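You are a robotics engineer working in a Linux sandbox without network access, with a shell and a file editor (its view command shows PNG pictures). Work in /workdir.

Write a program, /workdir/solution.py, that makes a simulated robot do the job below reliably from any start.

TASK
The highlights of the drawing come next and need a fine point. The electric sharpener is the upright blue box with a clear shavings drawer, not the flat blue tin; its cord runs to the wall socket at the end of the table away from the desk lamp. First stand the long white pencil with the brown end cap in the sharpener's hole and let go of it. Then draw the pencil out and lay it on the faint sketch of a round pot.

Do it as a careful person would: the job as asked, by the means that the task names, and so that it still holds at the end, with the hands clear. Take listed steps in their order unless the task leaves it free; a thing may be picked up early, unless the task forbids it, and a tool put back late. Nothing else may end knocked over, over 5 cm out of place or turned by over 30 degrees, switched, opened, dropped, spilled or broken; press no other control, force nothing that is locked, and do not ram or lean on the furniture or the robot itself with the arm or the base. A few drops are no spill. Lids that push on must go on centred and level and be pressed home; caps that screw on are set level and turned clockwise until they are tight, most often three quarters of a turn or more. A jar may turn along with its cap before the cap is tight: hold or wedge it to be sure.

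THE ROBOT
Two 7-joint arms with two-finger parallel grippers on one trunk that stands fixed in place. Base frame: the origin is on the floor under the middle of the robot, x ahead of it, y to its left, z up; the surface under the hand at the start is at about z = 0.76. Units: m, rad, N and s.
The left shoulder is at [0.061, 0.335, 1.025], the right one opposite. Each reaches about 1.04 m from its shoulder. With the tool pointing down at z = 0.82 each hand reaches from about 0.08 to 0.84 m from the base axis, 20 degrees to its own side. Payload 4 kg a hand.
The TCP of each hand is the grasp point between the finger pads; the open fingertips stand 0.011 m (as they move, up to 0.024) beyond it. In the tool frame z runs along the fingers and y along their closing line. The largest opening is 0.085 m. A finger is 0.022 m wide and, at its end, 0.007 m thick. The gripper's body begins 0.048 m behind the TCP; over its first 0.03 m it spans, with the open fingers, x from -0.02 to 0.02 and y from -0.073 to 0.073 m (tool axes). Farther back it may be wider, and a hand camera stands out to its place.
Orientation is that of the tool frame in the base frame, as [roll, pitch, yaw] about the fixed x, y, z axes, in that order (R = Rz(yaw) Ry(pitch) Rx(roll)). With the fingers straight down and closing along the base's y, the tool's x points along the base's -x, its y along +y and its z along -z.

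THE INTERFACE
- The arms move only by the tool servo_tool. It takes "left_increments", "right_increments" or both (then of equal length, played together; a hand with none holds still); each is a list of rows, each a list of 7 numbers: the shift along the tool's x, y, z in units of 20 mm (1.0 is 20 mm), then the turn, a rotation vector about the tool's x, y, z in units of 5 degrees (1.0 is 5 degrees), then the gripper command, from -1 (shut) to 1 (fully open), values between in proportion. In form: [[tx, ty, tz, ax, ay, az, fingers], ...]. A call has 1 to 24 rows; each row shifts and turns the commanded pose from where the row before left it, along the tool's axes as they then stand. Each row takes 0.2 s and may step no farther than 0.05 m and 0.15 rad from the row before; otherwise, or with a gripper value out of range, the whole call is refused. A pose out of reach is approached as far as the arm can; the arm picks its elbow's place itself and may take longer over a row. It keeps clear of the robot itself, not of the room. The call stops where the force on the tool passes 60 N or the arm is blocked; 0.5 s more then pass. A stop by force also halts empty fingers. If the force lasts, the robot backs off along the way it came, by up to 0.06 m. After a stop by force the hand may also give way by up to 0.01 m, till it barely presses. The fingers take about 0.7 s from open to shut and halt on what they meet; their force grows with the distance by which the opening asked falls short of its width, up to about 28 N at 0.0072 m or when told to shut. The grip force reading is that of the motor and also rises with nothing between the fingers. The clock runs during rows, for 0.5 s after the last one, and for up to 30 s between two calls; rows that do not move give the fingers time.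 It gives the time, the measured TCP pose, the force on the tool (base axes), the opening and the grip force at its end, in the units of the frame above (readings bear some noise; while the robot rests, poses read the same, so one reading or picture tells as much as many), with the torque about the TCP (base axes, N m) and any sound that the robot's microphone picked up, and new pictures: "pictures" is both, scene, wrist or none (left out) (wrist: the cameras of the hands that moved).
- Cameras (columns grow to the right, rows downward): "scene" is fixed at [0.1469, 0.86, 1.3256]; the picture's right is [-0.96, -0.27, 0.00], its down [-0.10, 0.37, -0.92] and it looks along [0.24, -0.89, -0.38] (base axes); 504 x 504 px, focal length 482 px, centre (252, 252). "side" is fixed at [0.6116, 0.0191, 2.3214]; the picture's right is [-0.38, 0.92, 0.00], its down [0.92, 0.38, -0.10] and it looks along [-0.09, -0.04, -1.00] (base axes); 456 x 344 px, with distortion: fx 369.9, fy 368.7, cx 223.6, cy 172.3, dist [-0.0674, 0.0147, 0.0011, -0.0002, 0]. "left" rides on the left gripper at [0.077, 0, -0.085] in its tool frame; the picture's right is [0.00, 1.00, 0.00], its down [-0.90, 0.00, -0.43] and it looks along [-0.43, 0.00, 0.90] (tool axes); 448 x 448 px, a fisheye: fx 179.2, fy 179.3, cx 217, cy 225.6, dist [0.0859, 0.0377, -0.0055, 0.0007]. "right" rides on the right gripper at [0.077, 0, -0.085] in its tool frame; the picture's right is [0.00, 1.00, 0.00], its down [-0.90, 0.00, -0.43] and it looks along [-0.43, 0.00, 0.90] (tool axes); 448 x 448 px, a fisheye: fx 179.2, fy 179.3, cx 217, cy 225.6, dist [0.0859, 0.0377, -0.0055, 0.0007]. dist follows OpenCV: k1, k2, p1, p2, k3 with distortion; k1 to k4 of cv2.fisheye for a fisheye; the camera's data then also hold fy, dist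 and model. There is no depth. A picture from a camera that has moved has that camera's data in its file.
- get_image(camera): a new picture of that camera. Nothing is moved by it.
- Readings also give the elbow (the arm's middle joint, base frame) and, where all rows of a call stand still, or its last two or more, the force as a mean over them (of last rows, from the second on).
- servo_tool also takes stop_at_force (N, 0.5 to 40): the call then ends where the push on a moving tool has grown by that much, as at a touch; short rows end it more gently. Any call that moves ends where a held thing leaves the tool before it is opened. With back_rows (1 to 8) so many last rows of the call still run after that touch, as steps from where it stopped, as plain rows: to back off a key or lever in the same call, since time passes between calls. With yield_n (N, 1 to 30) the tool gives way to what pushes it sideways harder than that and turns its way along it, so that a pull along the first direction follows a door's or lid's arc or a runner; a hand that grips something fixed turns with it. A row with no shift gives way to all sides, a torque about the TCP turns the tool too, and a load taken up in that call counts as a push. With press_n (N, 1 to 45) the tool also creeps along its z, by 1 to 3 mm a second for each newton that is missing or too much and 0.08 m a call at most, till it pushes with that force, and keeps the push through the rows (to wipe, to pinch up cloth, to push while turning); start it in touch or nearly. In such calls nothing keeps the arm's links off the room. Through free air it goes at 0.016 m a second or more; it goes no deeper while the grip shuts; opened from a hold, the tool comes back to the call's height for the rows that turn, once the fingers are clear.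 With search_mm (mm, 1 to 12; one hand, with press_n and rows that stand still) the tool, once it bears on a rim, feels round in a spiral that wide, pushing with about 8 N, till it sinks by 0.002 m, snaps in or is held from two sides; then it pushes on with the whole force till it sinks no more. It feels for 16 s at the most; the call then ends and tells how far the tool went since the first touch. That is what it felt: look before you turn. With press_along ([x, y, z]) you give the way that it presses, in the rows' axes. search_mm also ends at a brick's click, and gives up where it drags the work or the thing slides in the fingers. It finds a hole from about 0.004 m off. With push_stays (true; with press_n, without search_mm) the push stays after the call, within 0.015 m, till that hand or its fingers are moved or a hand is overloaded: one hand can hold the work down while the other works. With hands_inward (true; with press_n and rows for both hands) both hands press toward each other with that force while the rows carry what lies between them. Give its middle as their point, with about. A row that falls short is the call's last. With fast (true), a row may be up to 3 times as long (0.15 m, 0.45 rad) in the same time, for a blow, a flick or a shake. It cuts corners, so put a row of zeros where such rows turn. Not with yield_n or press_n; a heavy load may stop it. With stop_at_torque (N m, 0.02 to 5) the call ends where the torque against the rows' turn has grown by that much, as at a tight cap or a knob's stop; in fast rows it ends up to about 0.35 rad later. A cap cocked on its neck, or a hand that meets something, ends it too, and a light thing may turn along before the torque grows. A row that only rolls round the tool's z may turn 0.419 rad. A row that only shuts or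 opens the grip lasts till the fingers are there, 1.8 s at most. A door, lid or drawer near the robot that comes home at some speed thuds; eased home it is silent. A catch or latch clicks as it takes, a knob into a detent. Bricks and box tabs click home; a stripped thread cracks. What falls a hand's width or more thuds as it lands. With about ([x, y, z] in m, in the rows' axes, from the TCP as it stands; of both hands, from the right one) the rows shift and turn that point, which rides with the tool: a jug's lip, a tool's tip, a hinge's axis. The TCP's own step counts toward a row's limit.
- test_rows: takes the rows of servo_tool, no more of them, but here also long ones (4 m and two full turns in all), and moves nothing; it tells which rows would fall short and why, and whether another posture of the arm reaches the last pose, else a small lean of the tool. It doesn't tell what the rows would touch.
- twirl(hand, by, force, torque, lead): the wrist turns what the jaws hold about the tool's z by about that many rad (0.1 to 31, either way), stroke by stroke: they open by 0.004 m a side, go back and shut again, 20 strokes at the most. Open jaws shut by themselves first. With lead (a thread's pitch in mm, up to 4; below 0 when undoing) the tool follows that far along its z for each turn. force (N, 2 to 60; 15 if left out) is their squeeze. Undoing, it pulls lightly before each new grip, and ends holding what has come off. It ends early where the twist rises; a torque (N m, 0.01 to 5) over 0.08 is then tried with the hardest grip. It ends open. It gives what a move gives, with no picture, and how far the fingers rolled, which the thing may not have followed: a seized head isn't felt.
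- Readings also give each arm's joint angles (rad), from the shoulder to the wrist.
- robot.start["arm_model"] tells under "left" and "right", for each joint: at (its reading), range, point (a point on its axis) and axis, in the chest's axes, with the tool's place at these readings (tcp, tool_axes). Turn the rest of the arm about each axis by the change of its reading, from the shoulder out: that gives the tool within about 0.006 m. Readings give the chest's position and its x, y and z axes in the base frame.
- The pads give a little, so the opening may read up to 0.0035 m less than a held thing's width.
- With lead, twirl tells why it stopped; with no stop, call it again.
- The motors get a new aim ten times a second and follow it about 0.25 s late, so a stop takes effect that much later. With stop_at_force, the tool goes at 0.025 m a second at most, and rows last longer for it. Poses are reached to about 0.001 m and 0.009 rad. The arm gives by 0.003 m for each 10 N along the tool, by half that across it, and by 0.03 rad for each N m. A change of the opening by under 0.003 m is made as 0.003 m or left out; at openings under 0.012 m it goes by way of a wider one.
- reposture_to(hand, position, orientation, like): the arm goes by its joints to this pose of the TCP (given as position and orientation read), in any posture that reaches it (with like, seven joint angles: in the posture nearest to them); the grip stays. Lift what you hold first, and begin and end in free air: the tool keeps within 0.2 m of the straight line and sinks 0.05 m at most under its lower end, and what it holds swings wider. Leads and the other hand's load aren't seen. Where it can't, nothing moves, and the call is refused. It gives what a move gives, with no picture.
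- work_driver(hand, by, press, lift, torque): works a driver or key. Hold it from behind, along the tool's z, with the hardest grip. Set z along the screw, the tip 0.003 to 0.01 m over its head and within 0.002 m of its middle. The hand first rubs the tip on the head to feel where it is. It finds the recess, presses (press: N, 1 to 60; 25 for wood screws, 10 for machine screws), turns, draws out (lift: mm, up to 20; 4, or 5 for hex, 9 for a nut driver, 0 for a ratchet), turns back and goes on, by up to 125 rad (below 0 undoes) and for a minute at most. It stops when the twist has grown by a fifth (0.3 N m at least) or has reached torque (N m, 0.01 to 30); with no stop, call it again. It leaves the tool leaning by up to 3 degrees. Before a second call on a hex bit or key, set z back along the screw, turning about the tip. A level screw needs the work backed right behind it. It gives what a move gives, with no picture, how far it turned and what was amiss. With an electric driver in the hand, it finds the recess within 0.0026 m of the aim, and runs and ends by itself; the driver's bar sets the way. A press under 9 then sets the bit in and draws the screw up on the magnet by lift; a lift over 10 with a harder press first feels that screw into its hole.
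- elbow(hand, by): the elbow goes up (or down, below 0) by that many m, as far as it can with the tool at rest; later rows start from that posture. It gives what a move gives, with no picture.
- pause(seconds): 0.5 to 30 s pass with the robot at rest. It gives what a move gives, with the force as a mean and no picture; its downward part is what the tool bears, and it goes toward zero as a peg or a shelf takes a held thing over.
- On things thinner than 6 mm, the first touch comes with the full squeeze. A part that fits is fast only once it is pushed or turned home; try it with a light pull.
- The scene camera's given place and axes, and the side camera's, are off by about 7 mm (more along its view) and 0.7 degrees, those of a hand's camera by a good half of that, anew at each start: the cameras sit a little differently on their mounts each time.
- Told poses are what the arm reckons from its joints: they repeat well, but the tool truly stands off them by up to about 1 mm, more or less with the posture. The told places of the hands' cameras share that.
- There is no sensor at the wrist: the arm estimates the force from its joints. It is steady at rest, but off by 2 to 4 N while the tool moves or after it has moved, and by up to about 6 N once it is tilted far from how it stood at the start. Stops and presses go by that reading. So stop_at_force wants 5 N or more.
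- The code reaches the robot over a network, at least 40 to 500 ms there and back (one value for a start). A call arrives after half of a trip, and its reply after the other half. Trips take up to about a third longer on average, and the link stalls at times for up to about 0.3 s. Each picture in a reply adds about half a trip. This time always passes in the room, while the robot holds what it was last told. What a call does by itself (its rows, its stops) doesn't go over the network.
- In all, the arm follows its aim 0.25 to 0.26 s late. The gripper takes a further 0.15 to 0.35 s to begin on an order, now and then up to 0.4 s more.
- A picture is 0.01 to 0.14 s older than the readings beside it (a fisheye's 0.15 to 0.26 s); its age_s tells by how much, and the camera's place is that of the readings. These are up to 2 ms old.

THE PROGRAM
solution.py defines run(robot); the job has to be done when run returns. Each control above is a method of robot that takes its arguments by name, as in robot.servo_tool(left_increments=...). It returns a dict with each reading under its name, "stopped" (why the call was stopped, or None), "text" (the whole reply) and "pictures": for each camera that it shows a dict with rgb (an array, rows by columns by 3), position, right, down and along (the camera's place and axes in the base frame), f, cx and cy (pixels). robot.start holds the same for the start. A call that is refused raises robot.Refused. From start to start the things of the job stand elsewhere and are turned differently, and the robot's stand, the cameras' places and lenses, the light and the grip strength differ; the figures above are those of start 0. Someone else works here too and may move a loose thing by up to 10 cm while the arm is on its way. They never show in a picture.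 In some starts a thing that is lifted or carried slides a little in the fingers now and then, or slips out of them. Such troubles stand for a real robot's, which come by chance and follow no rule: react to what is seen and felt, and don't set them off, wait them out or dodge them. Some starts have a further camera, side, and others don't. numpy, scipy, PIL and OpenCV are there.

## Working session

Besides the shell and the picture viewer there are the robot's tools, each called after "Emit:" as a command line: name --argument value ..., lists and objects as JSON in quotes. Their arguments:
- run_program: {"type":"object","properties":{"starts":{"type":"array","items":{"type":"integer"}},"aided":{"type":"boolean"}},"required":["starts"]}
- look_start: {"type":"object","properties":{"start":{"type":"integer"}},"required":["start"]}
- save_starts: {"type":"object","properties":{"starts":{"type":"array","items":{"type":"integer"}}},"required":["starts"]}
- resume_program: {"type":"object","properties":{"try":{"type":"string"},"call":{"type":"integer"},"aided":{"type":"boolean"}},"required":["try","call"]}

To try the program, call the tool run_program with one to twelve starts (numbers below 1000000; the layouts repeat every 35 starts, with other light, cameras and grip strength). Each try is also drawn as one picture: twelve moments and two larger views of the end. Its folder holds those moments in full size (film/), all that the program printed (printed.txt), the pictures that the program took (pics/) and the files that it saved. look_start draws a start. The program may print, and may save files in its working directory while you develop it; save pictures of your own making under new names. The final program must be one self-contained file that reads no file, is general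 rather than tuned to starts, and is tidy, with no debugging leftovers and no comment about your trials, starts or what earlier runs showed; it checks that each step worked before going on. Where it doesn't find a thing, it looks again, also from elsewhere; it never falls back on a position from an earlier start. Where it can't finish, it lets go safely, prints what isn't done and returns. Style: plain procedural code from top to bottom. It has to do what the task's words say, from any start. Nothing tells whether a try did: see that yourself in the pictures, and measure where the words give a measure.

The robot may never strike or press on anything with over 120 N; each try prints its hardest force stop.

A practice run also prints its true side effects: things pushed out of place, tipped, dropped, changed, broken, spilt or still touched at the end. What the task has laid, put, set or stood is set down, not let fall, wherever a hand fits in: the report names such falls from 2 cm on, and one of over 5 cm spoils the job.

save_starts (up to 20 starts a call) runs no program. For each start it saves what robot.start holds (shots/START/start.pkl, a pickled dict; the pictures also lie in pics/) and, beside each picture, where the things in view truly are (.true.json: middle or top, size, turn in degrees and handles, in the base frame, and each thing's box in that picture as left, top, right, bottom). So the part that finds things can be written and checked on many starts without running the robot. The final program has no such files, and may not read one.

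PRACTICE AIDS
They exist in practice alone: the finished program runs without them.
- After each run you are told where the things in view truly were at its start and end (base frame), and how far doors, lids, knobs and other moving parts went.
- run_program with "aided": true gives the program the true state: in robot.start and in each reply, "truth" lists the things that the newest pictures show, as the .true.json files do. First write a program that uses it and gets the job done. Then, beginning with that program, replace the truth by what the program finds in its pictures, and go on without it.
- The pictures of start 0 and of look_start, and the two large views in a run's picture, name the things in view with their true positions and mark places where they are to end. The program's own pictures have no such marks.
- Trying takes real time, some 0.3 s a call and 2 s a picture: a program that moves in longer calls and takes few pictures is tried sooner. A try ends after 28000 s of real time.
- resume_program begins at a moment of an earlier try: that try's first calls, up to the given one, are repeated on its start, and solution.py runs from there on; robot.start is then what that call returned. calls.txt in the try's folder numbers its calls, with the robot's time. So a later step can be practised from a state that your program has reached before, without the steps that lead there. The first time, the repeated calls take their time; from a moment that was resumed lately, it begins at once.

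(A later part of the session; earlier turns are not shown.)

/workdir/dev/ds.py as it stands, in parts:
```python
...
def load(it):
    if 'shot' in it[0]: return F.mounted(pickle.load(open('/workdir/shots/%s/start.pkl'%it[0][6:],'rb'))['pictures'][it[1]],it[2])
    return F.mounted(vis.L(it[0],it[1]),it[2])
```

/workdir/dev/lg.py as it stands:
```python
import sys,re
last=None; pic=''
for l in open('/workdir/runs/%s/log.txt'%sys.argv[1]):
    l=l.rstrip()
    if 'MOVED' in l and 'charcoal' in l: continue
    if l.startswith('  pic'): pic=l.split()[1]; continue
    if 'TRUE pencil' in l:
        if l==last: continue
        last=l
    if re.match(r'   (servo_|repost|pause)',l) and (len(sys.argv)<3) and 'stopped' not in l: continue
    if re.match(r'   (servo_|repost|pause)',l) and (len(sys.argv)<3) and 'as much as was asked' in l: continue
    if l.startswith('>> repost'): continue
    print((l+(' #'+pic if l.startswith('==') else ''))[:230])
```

Emit:
run_program --starts '[108,109,111,112,114,115,116,119]' --aided true

```text
start 108: the program ran to its end; ended at 686 s after 285 calls; force stops 0; side effects: pencil white was dropped, not set down; picture: runs/014_start108/film.png
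truly, at the start (base frame, m): white charcoal pencil middle [0.521, -0.071, 0.764], turned 174.0 degrees; sharpener top [0.969, -0.311, 0.825], turned 166.0 degrees; pot sketch middle [0.652, 0.199, 0.76], its own corners [[0.509, 0.311, 0.76], [0.499, 0.101, 0.76], [0.796, 0.088, 0.76], [0.805, 0.297, 0.76]], 100% lying open; sandpaper block middle [0.52, -0.22, 0.764], turned -70.0 degrees; soft charcoal pencil middle [0.567, 0.025, 0.763], turned -170.0 degrees; medium charcoal pencil middle [0.6, 0.014, 0.763], turned -168.0 degrees; sponge middle [0.505, -0.46, 0.776]; thin paper stump middle [0.63, -0.345, 0.764], turned 5.0 degrees; small blending brush middle [0.64, -0.3, 0.764], turned -13.0 degrees; soft charcoal pencil middle [0.657, 0.052, 0.763], turned -163.0 degrees; medium charcoal pencil middle [0.65, 0.033, 0.763], turned -168.0 degrees; hard charcoal pencil middle [0.64, -0.385, 0.763], turned -4.0 degrees; soft charcoal pencil middle [0.642, -0.004, 0.763], turned -170.0 degrees; medium charcoal pencil middle [0.668, 0.021, 0.763], turned 12.0 degrees; vinyl eraser middle [0.61, -0.13, 0.766], turned 15.0 degrees; soft charcoal pencil middle [0.673, 0.046, 0.763], turned -168.0 degrees
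truly, at the end (base frame, m): white charcoal pencil middle [0.969, -0.135, 0.764], turned 171.0 degrees; sharpener top [0.969, -0.311, 0.825], turned 166.0 degrees; pot sketch middle [0.652, 0.199, 0.76], its own corners [[0.509, 0.311, 0.76], [0.499, 0.101, 0.76], [0.796, 0.088, 0.76], [0.805, 0.297, 0.76]], 100% lying open; sponge middle [0.505, -0.46, 0.776]; electric eraser middle [0.637, -0.44, 0.769], turned 0.0 degrees; electric eraser button middle [0.653, -0.44, 0.779], slid to -0.0 (shut 0.0, open 0.002); finished leaf study middle [0.615, 0.545, 0.76], its own corners [[0.461, 0.642, 0.76], [0.472, 0.432, 0.76], [0.769, 0.448, 0.762], [0.758, 0.657, 0.76]], 100% lying open; medium charcoal pencil middle [0.37, 0.35, 0.763], turned -90.0 degrees; hard charcoal pencil middle [0.64, -0.385, 0.763], turned -4.0 degrees; thin paper stump middle [0.63, -0.345, 0.764], turned 5.0 degrees; pencil pot middle [0.74, -0.46, 0.81], turned -90.0 degrees; paper blending stump middle [0.29, 0.35, 0.766], turned -90.0 degrees; small blending brush middle [0.64, -0.3, 0.764], turned -13.0 degrees; sandpaper block middle [0.52, -0.22, 0.764], turned -70.0 degrees; lamp shade middle [0.671, 0.85, 1.165], turned to 0.0 degrees (shut 0.0, open -40.0); drawing board middle [0.58, -0.815, 0.809], turned -90.0 degrees
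truly, parts that move: electric eraser button slides from 0 (shut) to 2 (open) mm: -0 at the start, -0 to -0 on the way, -0 at the end; lamp shade turns from 0 (shut) to -40 (open) degrees: 0 at the start, 0 to 0 on the way, 0 at the end; compass leg turns from 0 (shut) to 45 (open) degrees: 0 at the start, 0 to 0 on the way, 0 at the end; dial turns from 0 (shut) to 355 (open) degrees: 0 at the start, 0 to 0 on the way, 0 at the end; fixative spray button slides from 0 (shut) to 6 (open) mm: -0 at the start, -0 to -0 on the way, -0 at the end; pencil tin lid turns from 0 (shut) to 115 (open) degrees: -0 at the start, -0 to -0 on the way, -0 at the end
Setback: test: the held thing left the tool
Setback: the pencil is not seen standing in the hole
Setback: the pencil is not where it was seen
Setback: the pencil is not where it was seen
Setback: the pencil is not where it was seen
Setback: the pencil is not where it was seen
Setback: the pencil is not where it was seen
Setback: the pencil is not where it was seen
Not done: the pencil was not laid on the pot sketch, nor seen standing in the sharpener.
time 685.6

start 109: the program ran to its end; ended at 244 s after 106 calls; force stops 0; side effects: none; picture: runs/014_start109/film.png
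truly, at the start (base frame, m): white charcoal pencil middle [0.412, -0.242, 0.764], turned 123.0 degrees; sharpener top [0.998, -0.437, 0.825], turned 177.0 degrees; pot sketch middle [0.652, 0.199, 0.76], its own corners [[0.509, 0.311, 0.76], [0.499, 0.101, 0.76], [0.796, 0.088, 0.76], [0.805, 0.297, 0.76]], 100% lying open; sandpaper block middle [0.52, -0.22, 0.764], turned -70.0 degrees; soft charcoal pencil middle [0.567, 0.025, 0.763], turned -170.0 degrees; medium charcoal pencil middle [0.6, 0.014, 0.763], turned -168.0 degrees; sponge middle [0.505, -0.46, 0.776]; soft charcoal pencil middle [0.642, -0.004, 0.763], turned -170.0 degrees; medium charcoal pencil middle [0.65, 0.033, 0.763], turned -168.0 degrees; soft charcoal pencil middle [0.657, 0.052, 0.763], turned -163.0 degrees; medium charcoal pencil middle [0.668, 0.021, 0.763], turned 12.0 degrees; soft charcoal pencil middle [0.673, 0.046, 0.763], turned -168.0 degrees; vinyl eraser middle [0.61, -0.13, 0.766], turned 15.0 degrees; thin paper stump middle [0.63, -0.345, 0.764], turned 5.0 degrees; small blending brush middle [0.64, -0.3, 0.764], turned -13.0 degrees
truly, at the end (base frame, m): white charcoal pencil middle [0.644, 0.203, 0.764], turned -137.0 degrees; sharpener top [0.998, -0.437, 0.825], turned 177.0 degrees; pot sketch middle [0.659, 0.194, 0.76], its own corners [[0.512, 0.301, 0.76], [0.509, 0.091, 0.76], [0.806, 0.087, 0.76], [0.809, 0.296, 0.76]], 100% lying open; sponge middle [0.505, -0.46, 0.776]; electric eraser middle [0.637, -0.44, 0.769], turned 0.0 degrees; finished leaf study middle [0.615, 0.545, 0.76], its own corners [[0.461, 0.642, 0.76], [0.472, 0.432, 0.76], [0.769, 0.448, 0.762], [0.758, 0.657, 0.76]], 100% lying open; medium charcoal pencil middle [0.37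, 0.35, 0.763], turned -90.0 degrees; hard charcoal pencil middle [0.64, -0.385, 0.763], turned -4.0 degrees; thin paper stump middle [0.63, -0.345, 0.764], turned 5.0 degrees; pencil pot middle [0.74, -0.46, 0.81], turned -90.0 degrees; paper blending stump middle [0.29, 0.35, 0.766], turned -90.0 degrees; small blending brush middle [0.64, -0.3, 0.764], turned -13.0 degrees; sandpaper block middle [0.52, -0.22, 0.764], turned -70.0 degrees; lamp shade middle [0.671, 0.85, 1.165], turned to 0.0 degrees (shut 0.0, open -40.0); drawing board middle [0.58, -0.815, 0.809], turned -90.0 degrees
truly, parts that move: lamp shade turns from 0 (shut) to -40 (open) degrees: 0 at the start, 0 to 0 on the way, 0 at the end; compass leg turns from 0 (shut) to 45 (open) degrees: 0 at the start, 0 to 0 on the way, 0 at the end; electric eraser button slides from 0 (shut) to 2 (open) mm: -0 at the start, -0 to -0 on the way, -0 at the end; pastel box lid turns from 0 (shut) to 105 (open) degrees: -0 at the start, -0 to -0 on the way, -0 at the end; dial turns from 0 (shut) to 355 (open) degrees: 0 at the start, 0 to 0 on the way, 0 at the end
Setback: test: the held thing left the tool
Setback: the pencil is not seen standing in the hole
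Done: the pencil stood in the sharpener and now lies on the pot sketch.
time 243.4

start 111: the program ran to its end; ended at 265 s after 122 calls; force stops 0; side effects: none; picture: runs/014_start111/film.png
truly, at the start (base frame, m): white charcoal pencil middle [0.287, -0.18, 0.764], turned -75.0 degrees; sharpener top [0.971, -0.287, 0.825], turned -128.0 degrees; pot sketch middle [0.652, 0.249, 0.76], its own corners [[0.509, 0.361, 0.76], [0.499, 0.151, 0.76], [0.796, 0.138, 0.76], [0.805, 0.347, 0.76]], 100% lying open; sandpaper block middle [0.52, -0.17, 0.764], turned -70.0 degrees; small blending brush middle [0.64, -0.25, 0.764], turned -13.0 degrees; thin paper stump middle [0.63, -0.295, 0.764], turned 5.0 degrees; sponge middle [0.505, -0.41, 0.776]; soft charcoal pencil middle [0.567, 0.075, 0.763], turned -170.0 degrees; vinyl eraser middle [0.61, -0.08, 0.766], turned 15.0 degrees; hard charcoal pencil middle [0.64, -0.335, 0.763], turned -4.0 degrees; medium charcoal pencil middle [0.6, 0.064, 0.763], turned -168.0 degrees; electric eraser middle [0.637, -0.39, 0.769], turned 0.0 degrees; electric eraser button middle [0.653, -0.39, 0.779], slid to -0.0 (shut 0.0, open 0.002); soft charcoal pencil middle [0.642, 0.046, 0.763], turned -170.0 degrees; medium charcoal pencil middle [0.65, 0.083, 0.763], turned -168.0 degrees; soft charcoal pencil middle [0.657, 0.102, 0.763], turned -163.0 degrees
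truly, at the end (base frame, m): white charcoal pencil middle [0.655, 0.251, 0.764], turned 64.0 degrees; sharpener top [0.971, -0.287, 0.825], turned -128.0 degrees; pot sketch middle [0.652, 0.249, 0.76], its own corners [[0.508, 0.36, 0.76], [0.499, 0.15, 0.76], [0.796, 0.137, 0.76], [0.805, 0.347, 0.76]], 100% lying open; sponge middle [0.505, -0.41, 0.776]; medium charcoal pencil middle [0.37, 0.4, 0.763], turned -90.0 degrees; electric eraser middle [0.637, -0.39, 0.769], turned 0.0 degrees; electric eraser button middle [0.653, -0.39, 0.779], slid to -0.0 (shut 0.0, open 0.002); finished leaf study middle [0.615, 0.595, 0.76], its own corners [[0.461, 0.692, 0.76], [0.472, 0.482, 0.76], [0.769, 0.498, 0.762], [0.758, 0.707, 0.76]], 100% lying open; paper blending stump middle [0.29, 0.4, 0.766], turned -90.0 degrees; hard charcoal pencil middle [0.64, -0.335, 0.763], turned -4.0 degrees; pencil pot middle [0.74, -0.41, 0.81], turned -90.0 degrees; thin paper stump middle [0.63, -0.295, 0.764], turned 5.0 degrees; drawing board middle [0.58, -0.765, 0.809], turned -90.0 degrees; small blending brush middle [0.64, -0.25, 0.764], turned -13.0 degrees; sandpaper block middle [0.52, -0.17, 0.764], turned -70.0 degrees
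truly, parts that move: electric eraser button slides from 0 (shut) to 2 (open) mm: -0 at the start, -0 to -0 on the way, -0 at the end; compass leg turns from 0 (shut) to 45 (open) degrees: 0 at the start, 0 to 0 on the way, 0 at the end; pastel box lid turns from 0 (shut) to 105 (open) degrees: -0 at the start, -0 to -0 on the way, -0 at the end; dial turns from 0 (shut) to 355 (open) degrees: 0 at the start, 0 to 0 on the way, 0 at the end
Setback: test: the held thing left the tool
Done: the pencil stood in the sharpener and now lies on the pot sketch.
time 264.8

start 112: the program ran to its end; ended at 426 s after 188 calls; force stops 0; side effects: none; picture: runs/014_start112/film.png
truly, at the start (base frame, m): white charcoal pencil middle [0.47, -0.045, 0.764], turned 12.0 degrees; sharpener top [0.981, -0.305, 0.825], turned -148.0 degrees; pot sketch middle [0.652, 0.249, 0.76], its own corners [[0.509, 0.361, 0.76], [0.499, 0.151, 0.76], [0.796, 0.138, 0.76], [0.805, 0.348, 0.76]], 100% lying open; sandpaper block middle [0.52, -0.17, 0.764], turned -70.0 degrees; vinyl eraser middle [0.61, -0.08, 0.766], turned 15.0 degrees; soft charcoal pencil middle [0.567, 0.075, 0.763], turned -170.0 degrees; small blending brush middle [0.64, -0.25, 0.764], turned -13.0 degrees; thin paper stump middle [0.63, -0.295, 0.764], turned 5.0 degrees; sponge middle [0.505, -0.41, 0.776]; medium charcoal pencil middle [0.6, 0.065, 0.763], turned -168.0 degrees; medium charcoal pencil middle [0.37, 0.4, 0.763], turned -90.0 degrees; hard charcoal pencil middle [0.64, -0.335, 0.763], turned -4.0 degrees; soft charcoal pencil middle [0.657, 0.102, 0.763], turned -163.0 degrees; medium charcoal pencil middle [0.65, 0.083, 0.763], turned -168.0 degrees; paper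 blending stump middle [0.29, 0.4, 0.766], turned -90.0 degrees; soft charcoal pencil middle [0.642, 0.046, 0.763], turned -170.0 degrees
truly, at the end (base frame, m): white charcoal pencil middle [0.658, 0.247, 0.764], turned 64.0 degrees; sharpener top [0.981, -0.305, 0.825], turned -148.0 degrees; pot sketch middle [0.653, 0.249, 0.76], its own corners [[0.509, 0.361, 0.76], [0.499, 0.151, 0.76], [0.796, 0.137, 0.76], [0.806, 0.347, 0.76]], 100% lying open; sponge middle [0.505, -0.41, 0.776]; medium charcoal pencil middle [0.37, 0.4, 0.763], turned -90.0 degrees; electric eraser middle [0.637, -0.39, 0.769], turned 0.0 degrees; finished leaf study middle [0.615, 0.595, 0.76], its own corners [[0.461, 0.692, 0.76], [0.472, 0.482, 0.76], [0.769, 0.498, 0.762], [0.758, 0.708, 0.76]], 100% lying open; paper blending stump middle [0.29, 0.4, 0.766], turned -90.0 degrees; hard charcoal pencil middle [0.64, -0.335, 0.763], turned -4.0 degrees; pencil pot middle [0.74, -0.41, 0.81], turned -90.0 degrees; thin paper stump middle [0.63, -0.295, 0.764], turned 5.0 degrees; drawing board middle [0.58, -0.765, 0.809], turned -90.0 degrees; small blending brush middle [0.64, -0.25, 0.764], turned -13.0 degrees; sandpaper block middle [0.52, -0.17, 0.764], turned -70.0 degrees
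truly, parts that move: electric eraser button slides from 0 (shut) to 2 (open) mm: -0 at the start, -0 to -0 on the way, -0 at the end; compass leg turns from 0 (shut) to 45 (open) degrees: 0 at the start, 0 to 0 on the way, 0 at the end; dial turns from 0 (shut) to 355 (open) degrees: 0 at the start, 0 to 0 on the way, 0 at the end
Setback: test: the held thing left the tool
Setback: the pencil is not seen standing in the hole
Setback: the fingers did not get down to the pencil
Setback: the fingers missed the pencil
Done: the pencil stood in the sharpener and now lies on the pot sketch.
time 426.2

start 114: the program ran to its end; ended at 396 s after 157 calls; force stops 0; side effects: pencil white was dropped, not set down; white charcoal pencil was let fall 18 cm into its place; picture: runs/014_start114/film.png
truly, at the start (base frame, m): white charcoal pencil middle [0.397, -0.246, 0.764], turned 164.0 degrees; sharpener top [0.972, -0.355, 0.825], turned 156.0 degrees; pot sketch middle [0.702, 0.249, 0.76], its own corners [[0.559, 0.361, 0.76], [0.549, 0.151, 0.76], [0.846, 0.138, 0.76], [0.855, 0.347, 0.76]], 100% lying open; sponge middle [0.555, -0.41, 0.776]; sandpaper block middle [0.57, -0.17, 0.764], turned -70.0 degrees; thin paper stump middle [0.68, -0.295, 0.764], turned 5.0 degrees; hard charcoal pencil middle [0.69, -0.335, 0.763], turned -4.0 degrees; electric eraser middle [0.687, -0.39, 0.769], turned 0.0 degrees; small blending brush middle [0.69, -0.25, 0.764], turned -13.0 degrees; soft charcoal pencil middle [0.617, 0.075, 0.763], turned -170.0 degrees; vinyl eraser middle [0.66, -0.08, 0.766], turned 15.0 degrees; medium charcoal pencil middle [0.65, 0.064, 0.763], turned -168.0 degrees; pencil pot middle [0.79, -0.41,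 0.81], turned -90.0 degrees; medium charcoal pencil middle [0.7, 0.083, 0.763], turned -168.0 degrees; soft charcoal pencil middle [0.692, 0.046, 0.763], turned -170.0 degrees; soft charcoal pencil middle [0.707, 0.102, 0.763], turned -163.0 degrees
truly, at the end (base frame, m): white charcoal pencil middle [0.591, -0.213, 0.773], turned 171.0 degrees; sharpener top [0.972, -0.355, 0.825], turned 156.0 degrees; pot sketch middle [0.702, 0.249, 0.76], its own corners [[0.559, 0.361, 0.76], [0.549, 0.151, 0.76], [0.846, 0.138, 0.76], [0.855, 0.347, 0.76]], 100% lying open; sponge middle [0.555, -0.41, 0.776]; medium charcoal pencil middle [0.42, 0.4, 0.763], turned -90.0 degrees; paper blending stump middle [0.34, 0.4, 0.766], turned -90.0 degrees; electric eraser middle [0.687, -0.39, 0.769], turned 0.0 degrees; finished leaf study middle [0.665, 0.595, 0.76], its own corners [[0.511, 0.692, 0.76], [0.522, 0.482, 0.76], [0.819, 0.498, 0.762], [0.808, 0.707, 0.76]], 100% lying open; hard charcoal pencil middle [0.69, -0.335, 0.763], turned -4.0 degrees; thin paper stump middle [0.68, -0.295, 0.764], turned 5.0 degrees; pencil pot middle [0.79, -0.41, 0.81], turned -90.0 degrees; drawing board middle [0.63, -0.765, 0.809], turned -90.0 degrees; sandpaper block middle [0.572, -0.17, 0.764], turned -70.0 degrees; small blending brush middle [0.69, -0.25, 0.764], turned -14.0 degrees
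truly, parts that move: compass leg turns from 0 (shut) to 45 (open) degrees: 0 at the start, 0 to 0 on the way, 0 at the end; electric eraser button slides from 0 (shut) to 2 (open) mm: -0 at the start, -0 to -0 on the way, -0 at the end
Setback: test: the held thing left the tool
Setback: the fingers did not get down to the pencil
Setback: the fingers did not get down to the pencil
Setback: the fingers did not get down to the pencil
Setback: the fingers did not get down to the pencil
Setback: the fingers did not get down to the pencil
Setback: the pencil is not where it was seen
Setback: the fingers did not get down to the pencil
Not done: the pencil was not laid on the pot sketch, nor seen standing in the sharpener.
time 395.6

start 115: the program ran to its end; ended at 659 s after 286 calls; force stops 0; side effects: pencil white was dropped, not set down; white charcoal pencil was let fall 13 cm into its place; picture: runs/014_start115/film.png
truly, at the start (base frame, m): white charcoal pencil middle [0.345, -0.054, 0.764], turned 23.0 degrees; sharpener top [0.883, -0.329, 0.825], turned 114.0 degrees; pot sketch middle [0.652, 0.249, 0.76], its own corners [[0.509, 0.361, 0.76], [0.499, 0.151, 0.76], [0.796, 0.138, 0.76], [0.805, 0.347, 0.76]], 100% lying open; sandpaper block middle [0.52, -0.17, 0.764], turned -70.0 degrees; sponge middle [0.505, -0.41, 0.776]; thin paper stump middle [0.63, -0.295, 0.764], turned 5.0 degrees; hard charcoal pencil middle [0.64, -0.335, 0.763], turned -4.0 degrees; small blending brush middle [0.64, -0.25, 0.764], turned -13.0 degrees; electric eraser middle [0.637, -0.39, 0.769], turned 0.0 degrees; soft charcoal pencil middle [0.567, 0.075, 0.763], turned -170.0 degrees; vinyl eraser middle [0.61, -0.08, 0.766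], turned 15.0 degrees; medium charcoal pencil middle [0.6, 0.064, 0.763], turned -168.0 degrees; pencil pot middle [0.74, -0.41, 0.81], turned -90.0 degrees; medium charcoal pencil middle [0.65, 0.083, 0.763], turned -168.0 degrees; soft charcoal pencil middle [0.657, 0.102, 0.763], turned -163.0 degrees; soft charcoal pencil middle [0.642, 0.046, 0.763], turned -170.0 degrees
truly, at the end (base frame, m): white charcoal pencil middle [0.756, -0.412, 0.834], turned -152.0 degrees; sharpener top [0.883, -0.329, 0.825], turned 114.0 degrees; pot sketch middle [0.652, 0.249, 0.76], its own corners [[0.509, 0.361, 0.76], [0.499, 0.151, 0.76], [0.796, 0.138, 0.76], [0.805, 0.347, 0.76]], 100% lying open; sponge middle [0.505, -0.41, 0.776]; medium charcoal pencil middle [0.37, 0.4, 0.763], turned -90.0 degrees; electric eraser middle [0.637, -0.39, 0.769], turned 0.0 degrees; electric eraser button middle [0.653, -0.39, 0.779], slid to -0.0 (shut 0.0, open 0.002); finished leaf study middle [0.615, 0.595, 0.76], its own corners [[0.461, 0.692, 0.76], [0.472, 0.482, 0.76], [0.769, 0.498, 0.762], [0.758, 0.707, 0.76]], 100% lying open; paper blending stump middle [0.29, 0.4, 0.766], turned -90.0 degrees; hard charcoal pencil middle [0.64, -0.335, 0.763], turned -4.0 degrees; pencil pot middle [0.74, -0.41, 0.81], turned -90.0 degrees; thin paper stump middle [0.63, -0.295, 0.764], turned 5.0 degrees; drawing board middle [0.58, -0.765, 0.809], turned -90.0 degrees; small blending brush middle [0.64, -0.25, 0.764], turned -13.0 degrees; sandpaper block middle [0.52, -0.17, 0.764], turned -70.0 degrees
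truly, parts that move: electric eraser button slides from 0 (shut) to 2 (open) mm: -0 at the start, -0 to -0 on the way, -0 at the end; compass leg turns from 0 (shut) to 45 (open) degrees: 0 at the start, 0 to 0 on the way, 0 at the end
Setback: test: the held thing left the tool
Setback: the pencil is not where it was seen
Setback: the pencil is not where it was seen
Setback: the pencil is not where it was seen
Setback: the pencil is not where it was seen
Setback: the pencil is not where it was seen
Setback: the pencil is not where it was seen
Setback: the pencil is not where it was seen
Not done: the pencil was not laid on the pot sketch, nor seen standing in the sharpener.
time 659.4

start 116: the program ran to its end; ended at 232 s after 103 calls; force stops 0; side effects: none; picture: runs/014_start116/film.png
truly, at the start (base frame, m): white charcoal pencil middle [0.351, -0.231, 0.764], turned -19.0 degrees; sharpener top [0.95, -0.335, 0.825], turned 11.0 degrees; pot sketch middle [0.702, 0.199, 0.76], its own corners [[0.559, 0.311, 0.76], [0.549, 0.101, 0.76], [0.846, 0.088, 0.76], [0.855, 0.297, 0.76]], 100% lying open; sandpaper block middle [0.57, -0.22, 0.764], turned -70.0 degrees; sponge middle [0.555, -0.46, 0.776]; thin paper stump middle [0.68, -0.345, 0.764], turned 5.0 degrees; hard charcoal pencil middle [0.69, -0.385, 0.763], turned -4.0 degrees; small blending brush middle [0.69, -0.3, 0.764], turned -13.0 degrees; electric eraser middle [0.687, -0.44, 0.769], turned 0.0 degrees; vinyl eraser middle [0.66, -0.13, 0.766], turned 15.0 degrees; soft charcoal pencil middle [0.617, 0.025, 0.763], turned -170.0 degrees; medium charcoal pencil middle [0.42, 0.35, 0.763], turned -90.0 degrees; medium charcoal pencil middle [0.65,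 0.014, 0.763], turned -168.0 degrees; paper blending stump middle [0.34, 0.35, 0.766], turned -90.0 degrees; pencil pot middle [0.79, -0.46, 0.81], turned -90.0 degrees; medium charcoal pencil middle [0.7, 0.033, 0.763], turned -168.0 degrees
truly, at the end (base frame, m): white charcoal pencil middle [0.698, 0.198, 0.764], turned -140.0 degrees; sharpener top [0.95, -0.335, 0.825], turned 11.0 degrees; pot sketch middle [0.702, 0.199, 0.76], its own corners [[0.559, 0.311, 0.76], [0.549, 0.101, 0.76], [0.846, 0.088, 0.76], [0.856, 0.298, 0.76]], 100% lying open; sponge middle [0.555, -0.46, 0.776]; medium charcoal pencil middle [0.42, 0.35, 0.763], turned -90.0 degrees; paper blending stump middle [0.34, 0.35, 0.766], turned -90.0 degrees; electric eraser middle [0.687, -0.44, 0.769], turned 0.0 degrees; finished leaf study middle [0.665, 0.545, 0.76], its own corners [[0.511, 0.642, 0.76], [0.522, 0.432, 0.76], [0.819, 0.448, 0.762], [0.808, 0.657, 0.76]], 100% lying open; hard charcoal pencil middle [0.69, -0.385, 0.763], turned -4.0 degrees; thin paper stump middle [0.68, -0.345, 0.764], turned 5.0 degrees; sandpaper block middle [0.57, -0.22, 0.764], turned -70.0 degrees; pencil pot middle [0.79, -0.46, 0.81], turned -90.0 degrees; small blending brush middle [0.69, -0.3, 0.764], turned -13.0 degrees; lamp shade middle [0.721, 0.85, 1.165], turned to 0.0 degrees (shut 0.0, open -40.0)
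truly, parts that move: lamp shade turns from 0 (shut) to -40 (open) degrees: 0 at the start, 0 to 0 on the way, 0 at the end; electric eraser button slides from 0 (shut) to 2 (open) mm: -0 at the start, -0 to -0 on the way, -0 at the end; compass leg turns from 0 (shut) to 45 (open) degrees: 0 at the start, 0 to 0 on the way, 0 at the end; dial turns from 0 (shut) to 355 (open) degrees: 0 at the start, 0 to 0 on the way, 0 at the end
Setback: test: the held thing left the tool
Setback: the pencil is not seen standing in the hole
Done: the pencil stood in the sharpener and now lies on the pot sketch.
time 231.2

start 119: the program ran to its end; ended at 619 s after 265 calls; force stops 0; side effects: pencil white was dropped, not set down; white charcoal pencil was let fall 20 cm into its place; picture: runs/014_start119/film.png
truly, at the start (base frame, m): white charcoal pencil middle [0.366, -0.124, 0.764], turned 45.0 degrees; sharpener top [0.995, -0.218, 0.825], turned -87.0 degrees; pot sketch middle [0.702, 0.249, 0.76], its own corners [[0.559, 0.361, 0.76], [0.549, 0.151, 0.76], [0.846, 0.138, 0.76], [0.855, 0.348, 0.76]], 100% lying open; sandpaper block middle [0.57, -0.17, 0.764], turned -70.0 degrees; sponge middle [0.555, -0.41, 0.776]; thin paper stump middle [0.68, -0.295, 0.764], turned 5.0 degrees; small blending brush middle [0.69, -0.25, 0.764], turned -13.0 degrees; vinyl eraser middle [0.66, -0.08, 0.766], turned 15.0 degrees; hard charcoal pencil middle [0.69, -0.335, 0.763], turned -4.0 degrees; electric eraser middle [0.687, -0.39, 0.769], turned 0.0 degrees; medium charcoal pencil middle [0.42, 0.4, 0.763], turned -90.0 degrees; paper blending stump middle [0.34, 0.4, 0.766], turned -90.0 degrees; soft charcoal pencil middle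 [0.617, 0.075, 0.763], turned -170.0 degrees; medium charcoal pencil middle [0.65, 0.065, 0.763], turned -168.0 degrees; pencil pot middle [0.79, -0.41, 0.81], turned -90.0 degrees; soft charcoal pencil middle [0.692, 0.046, 0.763], turned -170.0 degrees
truly, at the end (base frame, m): white charcoal pencil middle [0.93, -0.167, 0.764], turned -155.0 degrees; sharpener top [1.0, -0.204, 0.825], turned -81.0 degrees; pot sketch middle [0.702, 0.249, 0.76], its own corners [[0.559, 0.361, 0.76], [0.549, 0.151, 0.76], [0.846, 0.138, 0.76], [0.855, 0.348, 0.76]], 100% lying open; sponge middle [0.555, -0.41, 0.776]; medium charcoal pencil middle [0.42, 0.4, 0.763], turned -90.0 degrees; paper blending stump middle [0.34, 0.4, 0.766], turned -90.0 degrees; electric eraser middle [0.687, -0.39, 0.769], turned 0.0 degrees; finished leaf study middle [0.665, 0.595, 0.76], its own corners [[0.511, 0.692, 0.76], [0.522, 0.482, 0.76], [0.819, 0.498, 0.762], [0.808, 0.708, 0.76]], 100% lying open; hard charcoal pencil middle [0.69, -0.335, 0.763], turned -4.0 degrees; thin paper stump middle [0.68, -0.295, 0.764], turned 5.0 degrees; pencil pot middle [0.79, -0.41, 0.81], turned -90.0 degrees; drawing board middle [0.63, -0.765, 0.809], turned -90.0 degrees; sandpaper block middle [0.57, -0.17, 0.764], turned -70.0 degrees; small blending brush middle [0.69, -0.25, 0.764], turned -13.0 degrees
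truly, parts that move: electric eraser button slides from 0 (shut) to 2 (open) mm: -0 at the start, -0 to -0 on the way, -0 at the end; compass leg turns from 0 (shut) to 45 (open) degrees: 0 at the start, 0 to 0 on the way, 0 at the end; dial turns from 0 (shut) to 355 (open) degrees: 0 at the start, 0 to 0 on the way, 0 at the end; fixative spray button slides from 0 (shut) to 6 (open) mm: -0 at the start, -0 to -0 on the way, -0 at the end
Setback: test: the held thing left the tool
Setback: the pencil is not seen standing in the hole
Setback: stopped in row 4 (right hand): the arm was blocked; the commanded pose is now the measured one
Setback: stopped in row 4 (right hand): the arm was blocked; the commanded pose is now the measured one
Setback: stopped in row 4 (right hand): the arm was blocked; the commanded pose is now the measured one
Setback: stopped in row 4 (right hand): the arm was blocked (hand on something outside); the commanded pose is now the measured one
Setback: stopped in row 4 (right hand): the arm was blocked; the commanded pose is now the measured one
Setback: stopped in row 4 (right hand): the arm was blocked; the commanded pose is now the measured one
Not done: the pencil was not laid on the pot sketch.
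time 619.2
```

```bash
cd /workdir; for s in 108 109 112 114 115 119; do echo == $s; python3 dev/lg.py 014_start$s | sed -n '/DROPPED/,$p' | grep -v 'let_go\|mouth_in' | cut -c1-150 | head -24; done
```

```text
== 108
!! DROPPED at [0.9161, -0.2729, 1.0005] stage 4
!! insert test: the held thing left the tool
>> find_standing_pencil (right, [ 0.9674 -0.3116  0.8676])
   TRUE pencil [ 0.969 -0.135  0.764] 171.0 116
== standing_pencil None 3.4s #13
>> find_pencil (right, left)
== lying_pencil (0.7598, [0.5324 0.0122 3.266 ]) 2.4s #14
== lying_pencil (1.3265, [ 0.6319 -0.3462  0.087 ]) 1.8s #15
== lying_pencil (1.253, [ 0.8308 -0.1105  4.752 ]) 2.4s #16
== lying_pencil (1.0521, [ 0.8276 -0.0832  1.55  ]) 2.0s #17
== lying_pencil (1.9322, [ 0.9723 -0.1348  2.985 ]) 1.7s #18
== lying_pencil (1.3187, [ 0.9732 -0.1366  2.994 ]) 1.9s #19
== lying_pencil (0.7379, [0.6339 0.0078 3.327 ]) 2.3s #20
== lying_pencil (1.085, [ 0.5394 -0.0014  3.318 ]) 2.3s #21
== lying_pencil (1.6912, [ 0.8265 -0.0894  4.706 ]) 1.8s #22
== lying_pencil (2.8952, [0.6711 0.0186 3.363 ]) 2.2s #23
== lying_pencil (1.8616, [0.6838 0.0199 3.376 ]) 2.1s #24
== lying_pencil (1.1152, [ 1.0986 -0.169   5.883 ]) 2.0s #25
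>> shift (right, left, [0.6711 0.0186 3.363 ], ([0.356 0.072 0.76 ]))
== fit_mount [-0.0016  0.0032 -0.0033  0.0132  0.0034 -0.0026] 1.2s #29
>> pick_up (left, [0.6711 0.0186 3.363 ], 0.081, 3.1416, 1.5708)
== lying_pencil (0.957, [ 0.6361 -0.0912  3.978 ]) 2.2s #30
!! pick_up the pencil is not where it was seen
!! shift the pencil is not where it was seen
== 109
!! DROPPED at [0.851, -0.3415, 1.0282] stage 6
!! draw_out test: the held thing left the tool
>> find_standing_pencil (right, [ 0.9964 -0.4378  0.8671])
   TRUE pencil [ 0.934 -0.329  0.764] -169.0 3
== standing_pencil None 2.7s #17
>> find_pencil (right, left)
== lying_pencil (0.6266, [0.5121 0.0044 3.346 ]) 1.9s #18
== lying_pencil (0.8745, [ 0.6143 -0.3492  3.254 ]) 1.9s #19
== lying_pencil (1.2353, [ 0.8315 -0.1039  4.706 ]) 2.2s #20
== lying_pencil (1.0348, [0.6458 0.0059 0.22  ]) 2.4s #21
== lying_pencil (6.9491, [ 0.9355 -0.3292  3.327 ]) 2.0s #22
>> find_sketch (left)
== sketch_in [0.646 0.202 0.76 ] 0.2s #23
>> shift (right, left, [ 0.9355 -0.3292  3.327 ], ([0.646 0.202 0.76 ], [ 0.36  -0.012  0.76 ]))
>> pick_up (right, [ 0.9355 -0.3292  3.327 ], 0.081, 3.1416, 0.9)
== lying_pencil (11.5097, [ 0.9347 -0.3298  3.326 ]) 2.0s #24
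== lying_pencil (5.9701, [ 0.9348 -0.3294  3.326 ]) 2.0s #25
== touch_table True 0.0s #25
>> set_down (right, [0.646 0.202 0.76 ])
== touch_table True 0.0s #25
   TRUE pencil [0.644 0.203 0.764] -137.0 0
   TRUE MOVED pot sketch [0.652 0.199 0.76 ] [0.659 0.194 0.76 ]
== lying_pencil (5.485, [0.644  0.2042 3.88  ]) 2.0s #26
>> find_sketch (left)
== 112
!! DROPPED at [0.945, -0.2851, 1.002] stage 4
!! insert test: the held thing left the tool
>> find_standing_pencil (right, [ 0.9813 -0.3042  0.867 ])
   TRUE pencil [ 0.824 -0.142  0.766] 171.0 26
== standing_pencil None 3.1s #13
>> find_pencil (right, left)
== lying_pencil (1.0184, [ 0.6256 -0.2965  3.229 ]) 2.4s #14
== lying_pencil (1.0592, [ 0.6394 -0.2934  0.082 ]) 2.3s #15
== lying_pencil (1.4248, [ 0.833  -0.0483  1.571 ]) 1.8s #16
== lying_pencil (2.8376, [ 0.8268 -0.1393  2.967 ]) 1.7s #17
== lying_pencil (3.4772, [ 0.8254 -0.1394  2.973 ]) 1.8s #18
>> shift (right, left, [ 0.8254 -0.1394  2.973 ], ([0.352 0.076 0.76 ]))
>> pick_up (right, [ 0.8254 -0.1394  2.973 ], 0.081, 3.1416, 1.2)
== lying_pencil (4.2852, [ 0.8243 -0.1427  2.989 ]) 2.5s #19
== lying_pencil (3.5988, [ 0.8245 -0.1424  2.981 ]) 2.3s #20
== touch_table True 0.0s #20
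!! pick_up the fingers did not get down to the pencil
!! shift the fingers did not get down to the pencil
>> find_pencil (right, left)
== lying_pencil (1.0522, [ 0.1095 -0.3471  3.746 ]) 2.1s #21
== lying_pencil (1.0625, [ 0.6391 -0.2939  0.082 ]) 2.2s #22
== lying_pencil (1.6478, [ 0.838  -0.0457  4.71  ]) 2.2s #23
== lying_pencil (2.8247, [ 0.8268 -0.139   2.965 ]) 1.9s #24
== lying_pencil (3.1787, [ 0.8252 -0.139   2.97  ]) 2.4s #25
== 114
!! DROPPED at [0.6115, -0.2197, 0.9859] stage 1
!! find_mouth test: the held thing left the tool
>> find_pencil (right, left)
   TRUE pencil [ 0.589 -0.213  0.773] 171.0 30
== lying_pencil (2.3193, [ 0.598  -0.2177  2.985 ]) 2.2s #9
== lying_pencil (3.4496, [ 0.5963 -0.2077  2.981 ]) 2.1s #10
>> pick_up (right, [ 0.5963 -0.2077  2.981 ], 0.053, 3.1416, 1.5708)
== lying_pencil (2.3612, [ 0.5855 -0.2129  2.981 ]) 2.2s #11
== lying_pencil (2.6903, [ 0.5837 -0.2136  2.975 ]) 2.3s #12
== touch_table True 0.0s #12
!! pick_up the fingers did not get down to the pencil
>> find_pencil (right, left)
   TRUE pencil [ 0.59  -0.213  0.773] 171.0 30
== lying_pencil (2.2979, [ 0.5978 -0.2177  2.985 ]) 2.2s #13
== lying_pencil (3.3492, [ 0.596  -0.2079  2.984 ]) 1.9s #14
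>> pick_up (right, [ 0.596  -0.2079  2.984 ], 0.053, 3.1416, 1.5708)
== lying_pencil (2.7865, [ 0.5852 -0.2124  2.991 ]) 2.0s #15
== lying_pencil (2.5276, [ 0.5846 -0.2122  2.983 ]) 2.2s #16
== touch_table True 0.0s #16
!! pick_up the fingers did not get down to the pencil
>> find_pencil (right, left)
== lying_pencil (2.1897, [ 0.599  -0.2177  2.982 ]) 2.2s #17
== lying_pencil (3.3587, [ 0.5964 -0.208   2.982 ]) 2.5s #18
>> pick_up (right, [ 0.5964 -0.208   2.982 ], 0.053, 3.1416, 1.5708)
== 115
!! DROPPED at [0.7745, -0.3827, 0.9981] stage 2
!! measure_mouth test: the held thing left the tool
!! find_mouth test: the held thing left the tool
>> find_pencil (right, left)
   TRUE pencil [ 0.756 -0.412  0.834] -152.0 123
== lying_pencil (0.7446, [ 0.6129 -0.2999  3.241 ]) 2.2s #10
== lying_pencil (1.0439, [ 0.6397 -0.2947  0.088 ]) 2.2s #11
== lying_pencil (1.2821, [ 0.8816 -0.0695  1.622 ]) 2.3s #12
== lying_pencil (1.4537, [ 0.8161 -0.4496  3.02  ]) 2.3s #13
== lying_pencil (0.9273, [ 0.6063 -0.2974  0.077 ]) 1.9s #14
== lying_pencil (0.6409, [0.6287 0.0747 3.264 ]) 1.9s #15
== lying_pencil (0.6349, [0.6232 0.133  2.366 ]) 2.2s #16
== lying_pencil (1.1425, [0.5067 0.051  3.364 ]) 2.1s #17
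== lying_pencil (1.4895, [ 0.8482 -0.0464  1.54  ]) 2.2s #18
== lying_pencil (3.7076, [0.6848 0.0632 3.326 ]) 1.9s #19
>> shift (right, left, [0.6848 0.0632 3.326 ], ([0.352 0.076 0.76 ]))
== fit_mount [ 0.0053  0.0008  0.0124 -0.0039  0.0012  0.0018] 1.1s #23
>> pick_up (left, [0.6848 0.0632 3.326 ], 0.081, 3.1416, 1.5708)
== lying_pencil (1.3533, [0.5786 0.1733 2.601 ]) 2.4s #24
!! pick_up the pencil is not where it was seen
!! shift the pencil is not where it was seen
>> find_pencil (right, left)
== lying_pencil (0.867, [ 0.6168 -0.2996  3.238 ]) 2.4s #25
== lying_pencil (1.0929, [ 0.6379 -0.2951  0.085 ]) 2.0s #26
== 119
!! DROPPED at [0.8514, -0.1992, 1.0267] stage 6
!! draw_out test: the held thing left the tool
>> find_standing_pencil (right, [ 0.9944 -0.2151  0.8695])
   TRUE pencil [ 0.93  -0.167  0.764] -155.0 16
== standing_pencil None 2.9s #17
>> find_pencil (right, left)
== lying_pencil (0.9522, [ 0.2239 -0.1605  1.626 ]) 2.1s #18
== lying_pencil (1.0471, [ 0.2306 -0.2796  4.714 ]) 2.0s #19
== lying_pencil (1.5607, [ 0.8846 -0.0356  1.531 ]) 2.2s #20
== lying_pencil (1.0936, [ 0.6731 -0.2944  3.235 ]) 1.9s #21
== lying_pencil (1.9756, [ 0.9332 -0.1613  3.596 ]) 2.2s #22
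== lying_pencil (3.6459, [ 0.9339 -0.1634  3.6   ]) 2.4s #23
>> find_sketch (left)
== sketch_in [0.7  0.25 0.76] 0.1s #24
>> shift (right, left, [ 0.9339 -0.1634  3.6   ], ([0.7  0.25 0.76], [0.392 0.076 0.76 ]))
>> pick_up (right, [ 0.9339 -0.1634  3.6   ], 0.081, 3.1416, 0.9)
== lying_pencil (5.7391, [ 0.9321 -0.1623  3.595 ]) 2.1s #25
== lying_pencil (5.1862, [ 0.9322 -0.1622  3.599 ]) 2.1s #26
   servo_ r t 206.4 [0.9382, -0.1756, 0.834] F [0.1, 0.8, 2.4] w 0.0297 q [0.03, 1.23, -0.26, 0.7, 0.01, 0.51, 0.42] stopped in row 4 (right hand): th
!! pick_up stopped in row 4 (right hand): the arm was blocked; the commanded pose is now the measured one
!! shift stopped in row 4 (right hand): the arm was blocked; the commanded pose is now the measured one
>> find_pencil (right, left)
   TRUE MOVED sharpener [ 0.995 -0.218  0.825] [ 0.997 -0.211  0.825]
== lying_pencil (1.0274, [ 0.2243 -0.1605  1.626 ]) 1.8s #27
```

```bash
cd /workdir && python3 dev/lg.py 014_start114 v | sed -n '/DROPPED/,$p' | grep -B3 'touch_table' | cut -c1-120 | head -12; python3 dev/lg.py 014_start112 v | sed -n '/DROPPED/,$p' | grep -B2 -A2 'touch_table' | cut -c1-120 | head -24; cd dev; python3 - <<'E'
import vis,cv2,numpy as np
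ims=[]
for run,n in (('014_start108','p018'),('014_start108','p019'),('014_start114','p011'),('014_start112','p019'),('014_start119','p025'),('014_start115','p013')):
    import pickle
    r=pickle.load(open(f'/workdir/runs/{run}/{n}.pkl','rb'))
    im=list(r['pictures'].values())[0]['rgb']
    ims.append(cv2.resize(im[20:300,60:400],None,fx=1.5,fy=1.5,interpolation=cv2.INTER_CUBIC))
cv2.imwrite('/workdir/view/z.png',np.vstack([np.hstack(ims[:3]),np.hstack(ims[3:])])[...,::-1])
E
```

```text
   servo_ r t 122.2 [0.612, -0.2173, 0.793] F [-3.0, 0.2, 4.4] w 0.026 q [0.26, 0.86, 0.11, 1.39, -0.1, 0.9, -0.3]
   servo_ r t 123.8 [0.6118, -0.2172, 0.7931] F [-1.9, 0.4, 1.0] w 0.0256 q [0.26, 0.86, 0.11, 1.39, -0.1, 0.9, -0.29] s
   servo_ r t 125.5 [0.6118, -0.2171, 0.7931] F [-1.5, 0.5, 0.6] w 0.0256 q [0.26, 0.86, 0.11, 1.39, -0.1, 0.9, -0.29] s
== touch_table True 0.0s #12
--
   servo_ r t 167.1 [0.612, -0.216, 0.793] F [-1.5, 1.1, 4.0] w 0.0267 q [0.25, 0.86, 0.1, 1.39, -0.09, 0.9, -0.29]
   servo_ r t 168.9 [0.612, -0.216, 0.793] F [-0.3, 1.1, 0.2] w 0.0265 q [0.25, 0.86, 0.09, 1.39, -0.09, 0.9, -0.29] sto
   servo_ r t 170.6 [0.6125, -0.2163, 0.793] F [0.2, 1.1, -0.1] w 0.0265 q [0.25, 0.86, 0.09, 1.39, -0.09, 0.9, -0.29] s
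== touch_table True 0.0s #16
--
   servo_ r t 212.5 [0.6124, -0.2155, 0.793] F [-2.2, 0.5, 4.3] w 0.026 q [0.25, 0.86, 0.09, 1.39, -0.09, 0.9, -0.29]
   servo_ r t 214.3 [0.6123, -0.2154, 0.793] F [-0.6, 0.3, 0.4] w 0.0256 q [0.25, 0.86, 0.09, 1.39, -0.09, 0.9, -0.29] s
   servo_ r t 168.5 [0.8208, -0.1387, 0.8008] F [-0.8, -0.9, 1.1] w 0.026 q [0.33, 1.14, 0.08, 0.79, 0.11, 0.86, -0.53] 
   servo_ r t 170.6 [0.8215, -0.1379, 0.8007] F [-0.4, -1.6, 2.5] w 0.026 q [0.33, 1.14, 0.08, 0.78, 0.11, 0.86, -0.52] 
== touch_table True 0.0s #20
!! pick_up the fingers did not get down to the pencil
!! shift the fingers did not get down to the pencil
--
   servo_ r t 236.2 [0.8185, -0.1412, 0.7933] F [0.4, 1.0, 0.9] w 0.0255 q [0.33, 1.15, 0.07, 0.79, 0.12, 0.86, -0.53] s
   servo_ r t 238.4 [0.8179, -0.1416, 0.793] F [0.7, 1.4, -0.3] w 0.026 q [0.33, 1.15, 0.07, 0.8, 0.12, 0.86, -0.53] sto
== touch_table True 0.0s #28
   servo_ r t 239.8 [0.8182, -0.1414, 0.7957] F [1.7, -1.1, 4.0] w 0.0 q [0.33, 1.15, 0.07, 0.79, 0.12, 0.87, -0.53]
!! pick_up the fingers missed the pencil
--
   servo_ r t 295.2 [0.8183, -0.1434, 0.7923] F [-0.7, -0.6, 0.6] w 0.0265 q [0.33, 1.16, 0.07, 0.78, 0.13, 0.88, -0.53]
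   servo_ r t 298.0 [0.8185, -0.1433, 0.7865] F [0.9, 2.0, 2.5] w 0.0265 q [0.33, 1.17, 0.07, 0.78, 0.12, 0.87, -0.53] s
== touch_table True 0.0s #34
   servo_ r t 299.5 [0.8185, -0.1432, 0.7869] F [0.4, 1.8, 2.3] w 0.0073 q [0.33, 1.17, 0.07, 0.78, 0.12, 0.87, -0.53]
   servo_ r t 301.5 [0.8182, -0.1441, 0.8797] F [-0.2, 1.1, 0.6] w 0.0073 q [0.32, 1.07, 0.07, 0.68, 0.12, 1.06, -0.5]
--
   servo_ r t 309.9 [0.3463, 0.0793, 0.7909] F [0.0, -0.3, 1.0] w 0.0073 q [1.34, 0.79, 0.24, 1.69, 0.31, 0.72, -1.84]
   servo_ r t 312.1 [0.3473, 0.0792, 0.7867] F [0.8, -1.1, 1.7] w 0.0073 q [1.34, 0.8, 0.24, 1.69, 0.31, 0.72, -1.85] st
== touch_table True 0.0s #34
   servo_ r t 313.3 [0.3473, 0.0798, 0.7886] F [-0.5, -0.3, 0.4] w 0.0073 q [1.34, 0.79, 0.24, 1.68, 0.31, 0.72, -1.84]
   servo_ r t 314.5 [0.3473, 0.0797, 0.7886] F [-0.5, -0.3, 0.5] w 0.026 q [1.34, 0.79, 0.24, 1.68, 0.31, 0.72, -1.84]
--
```

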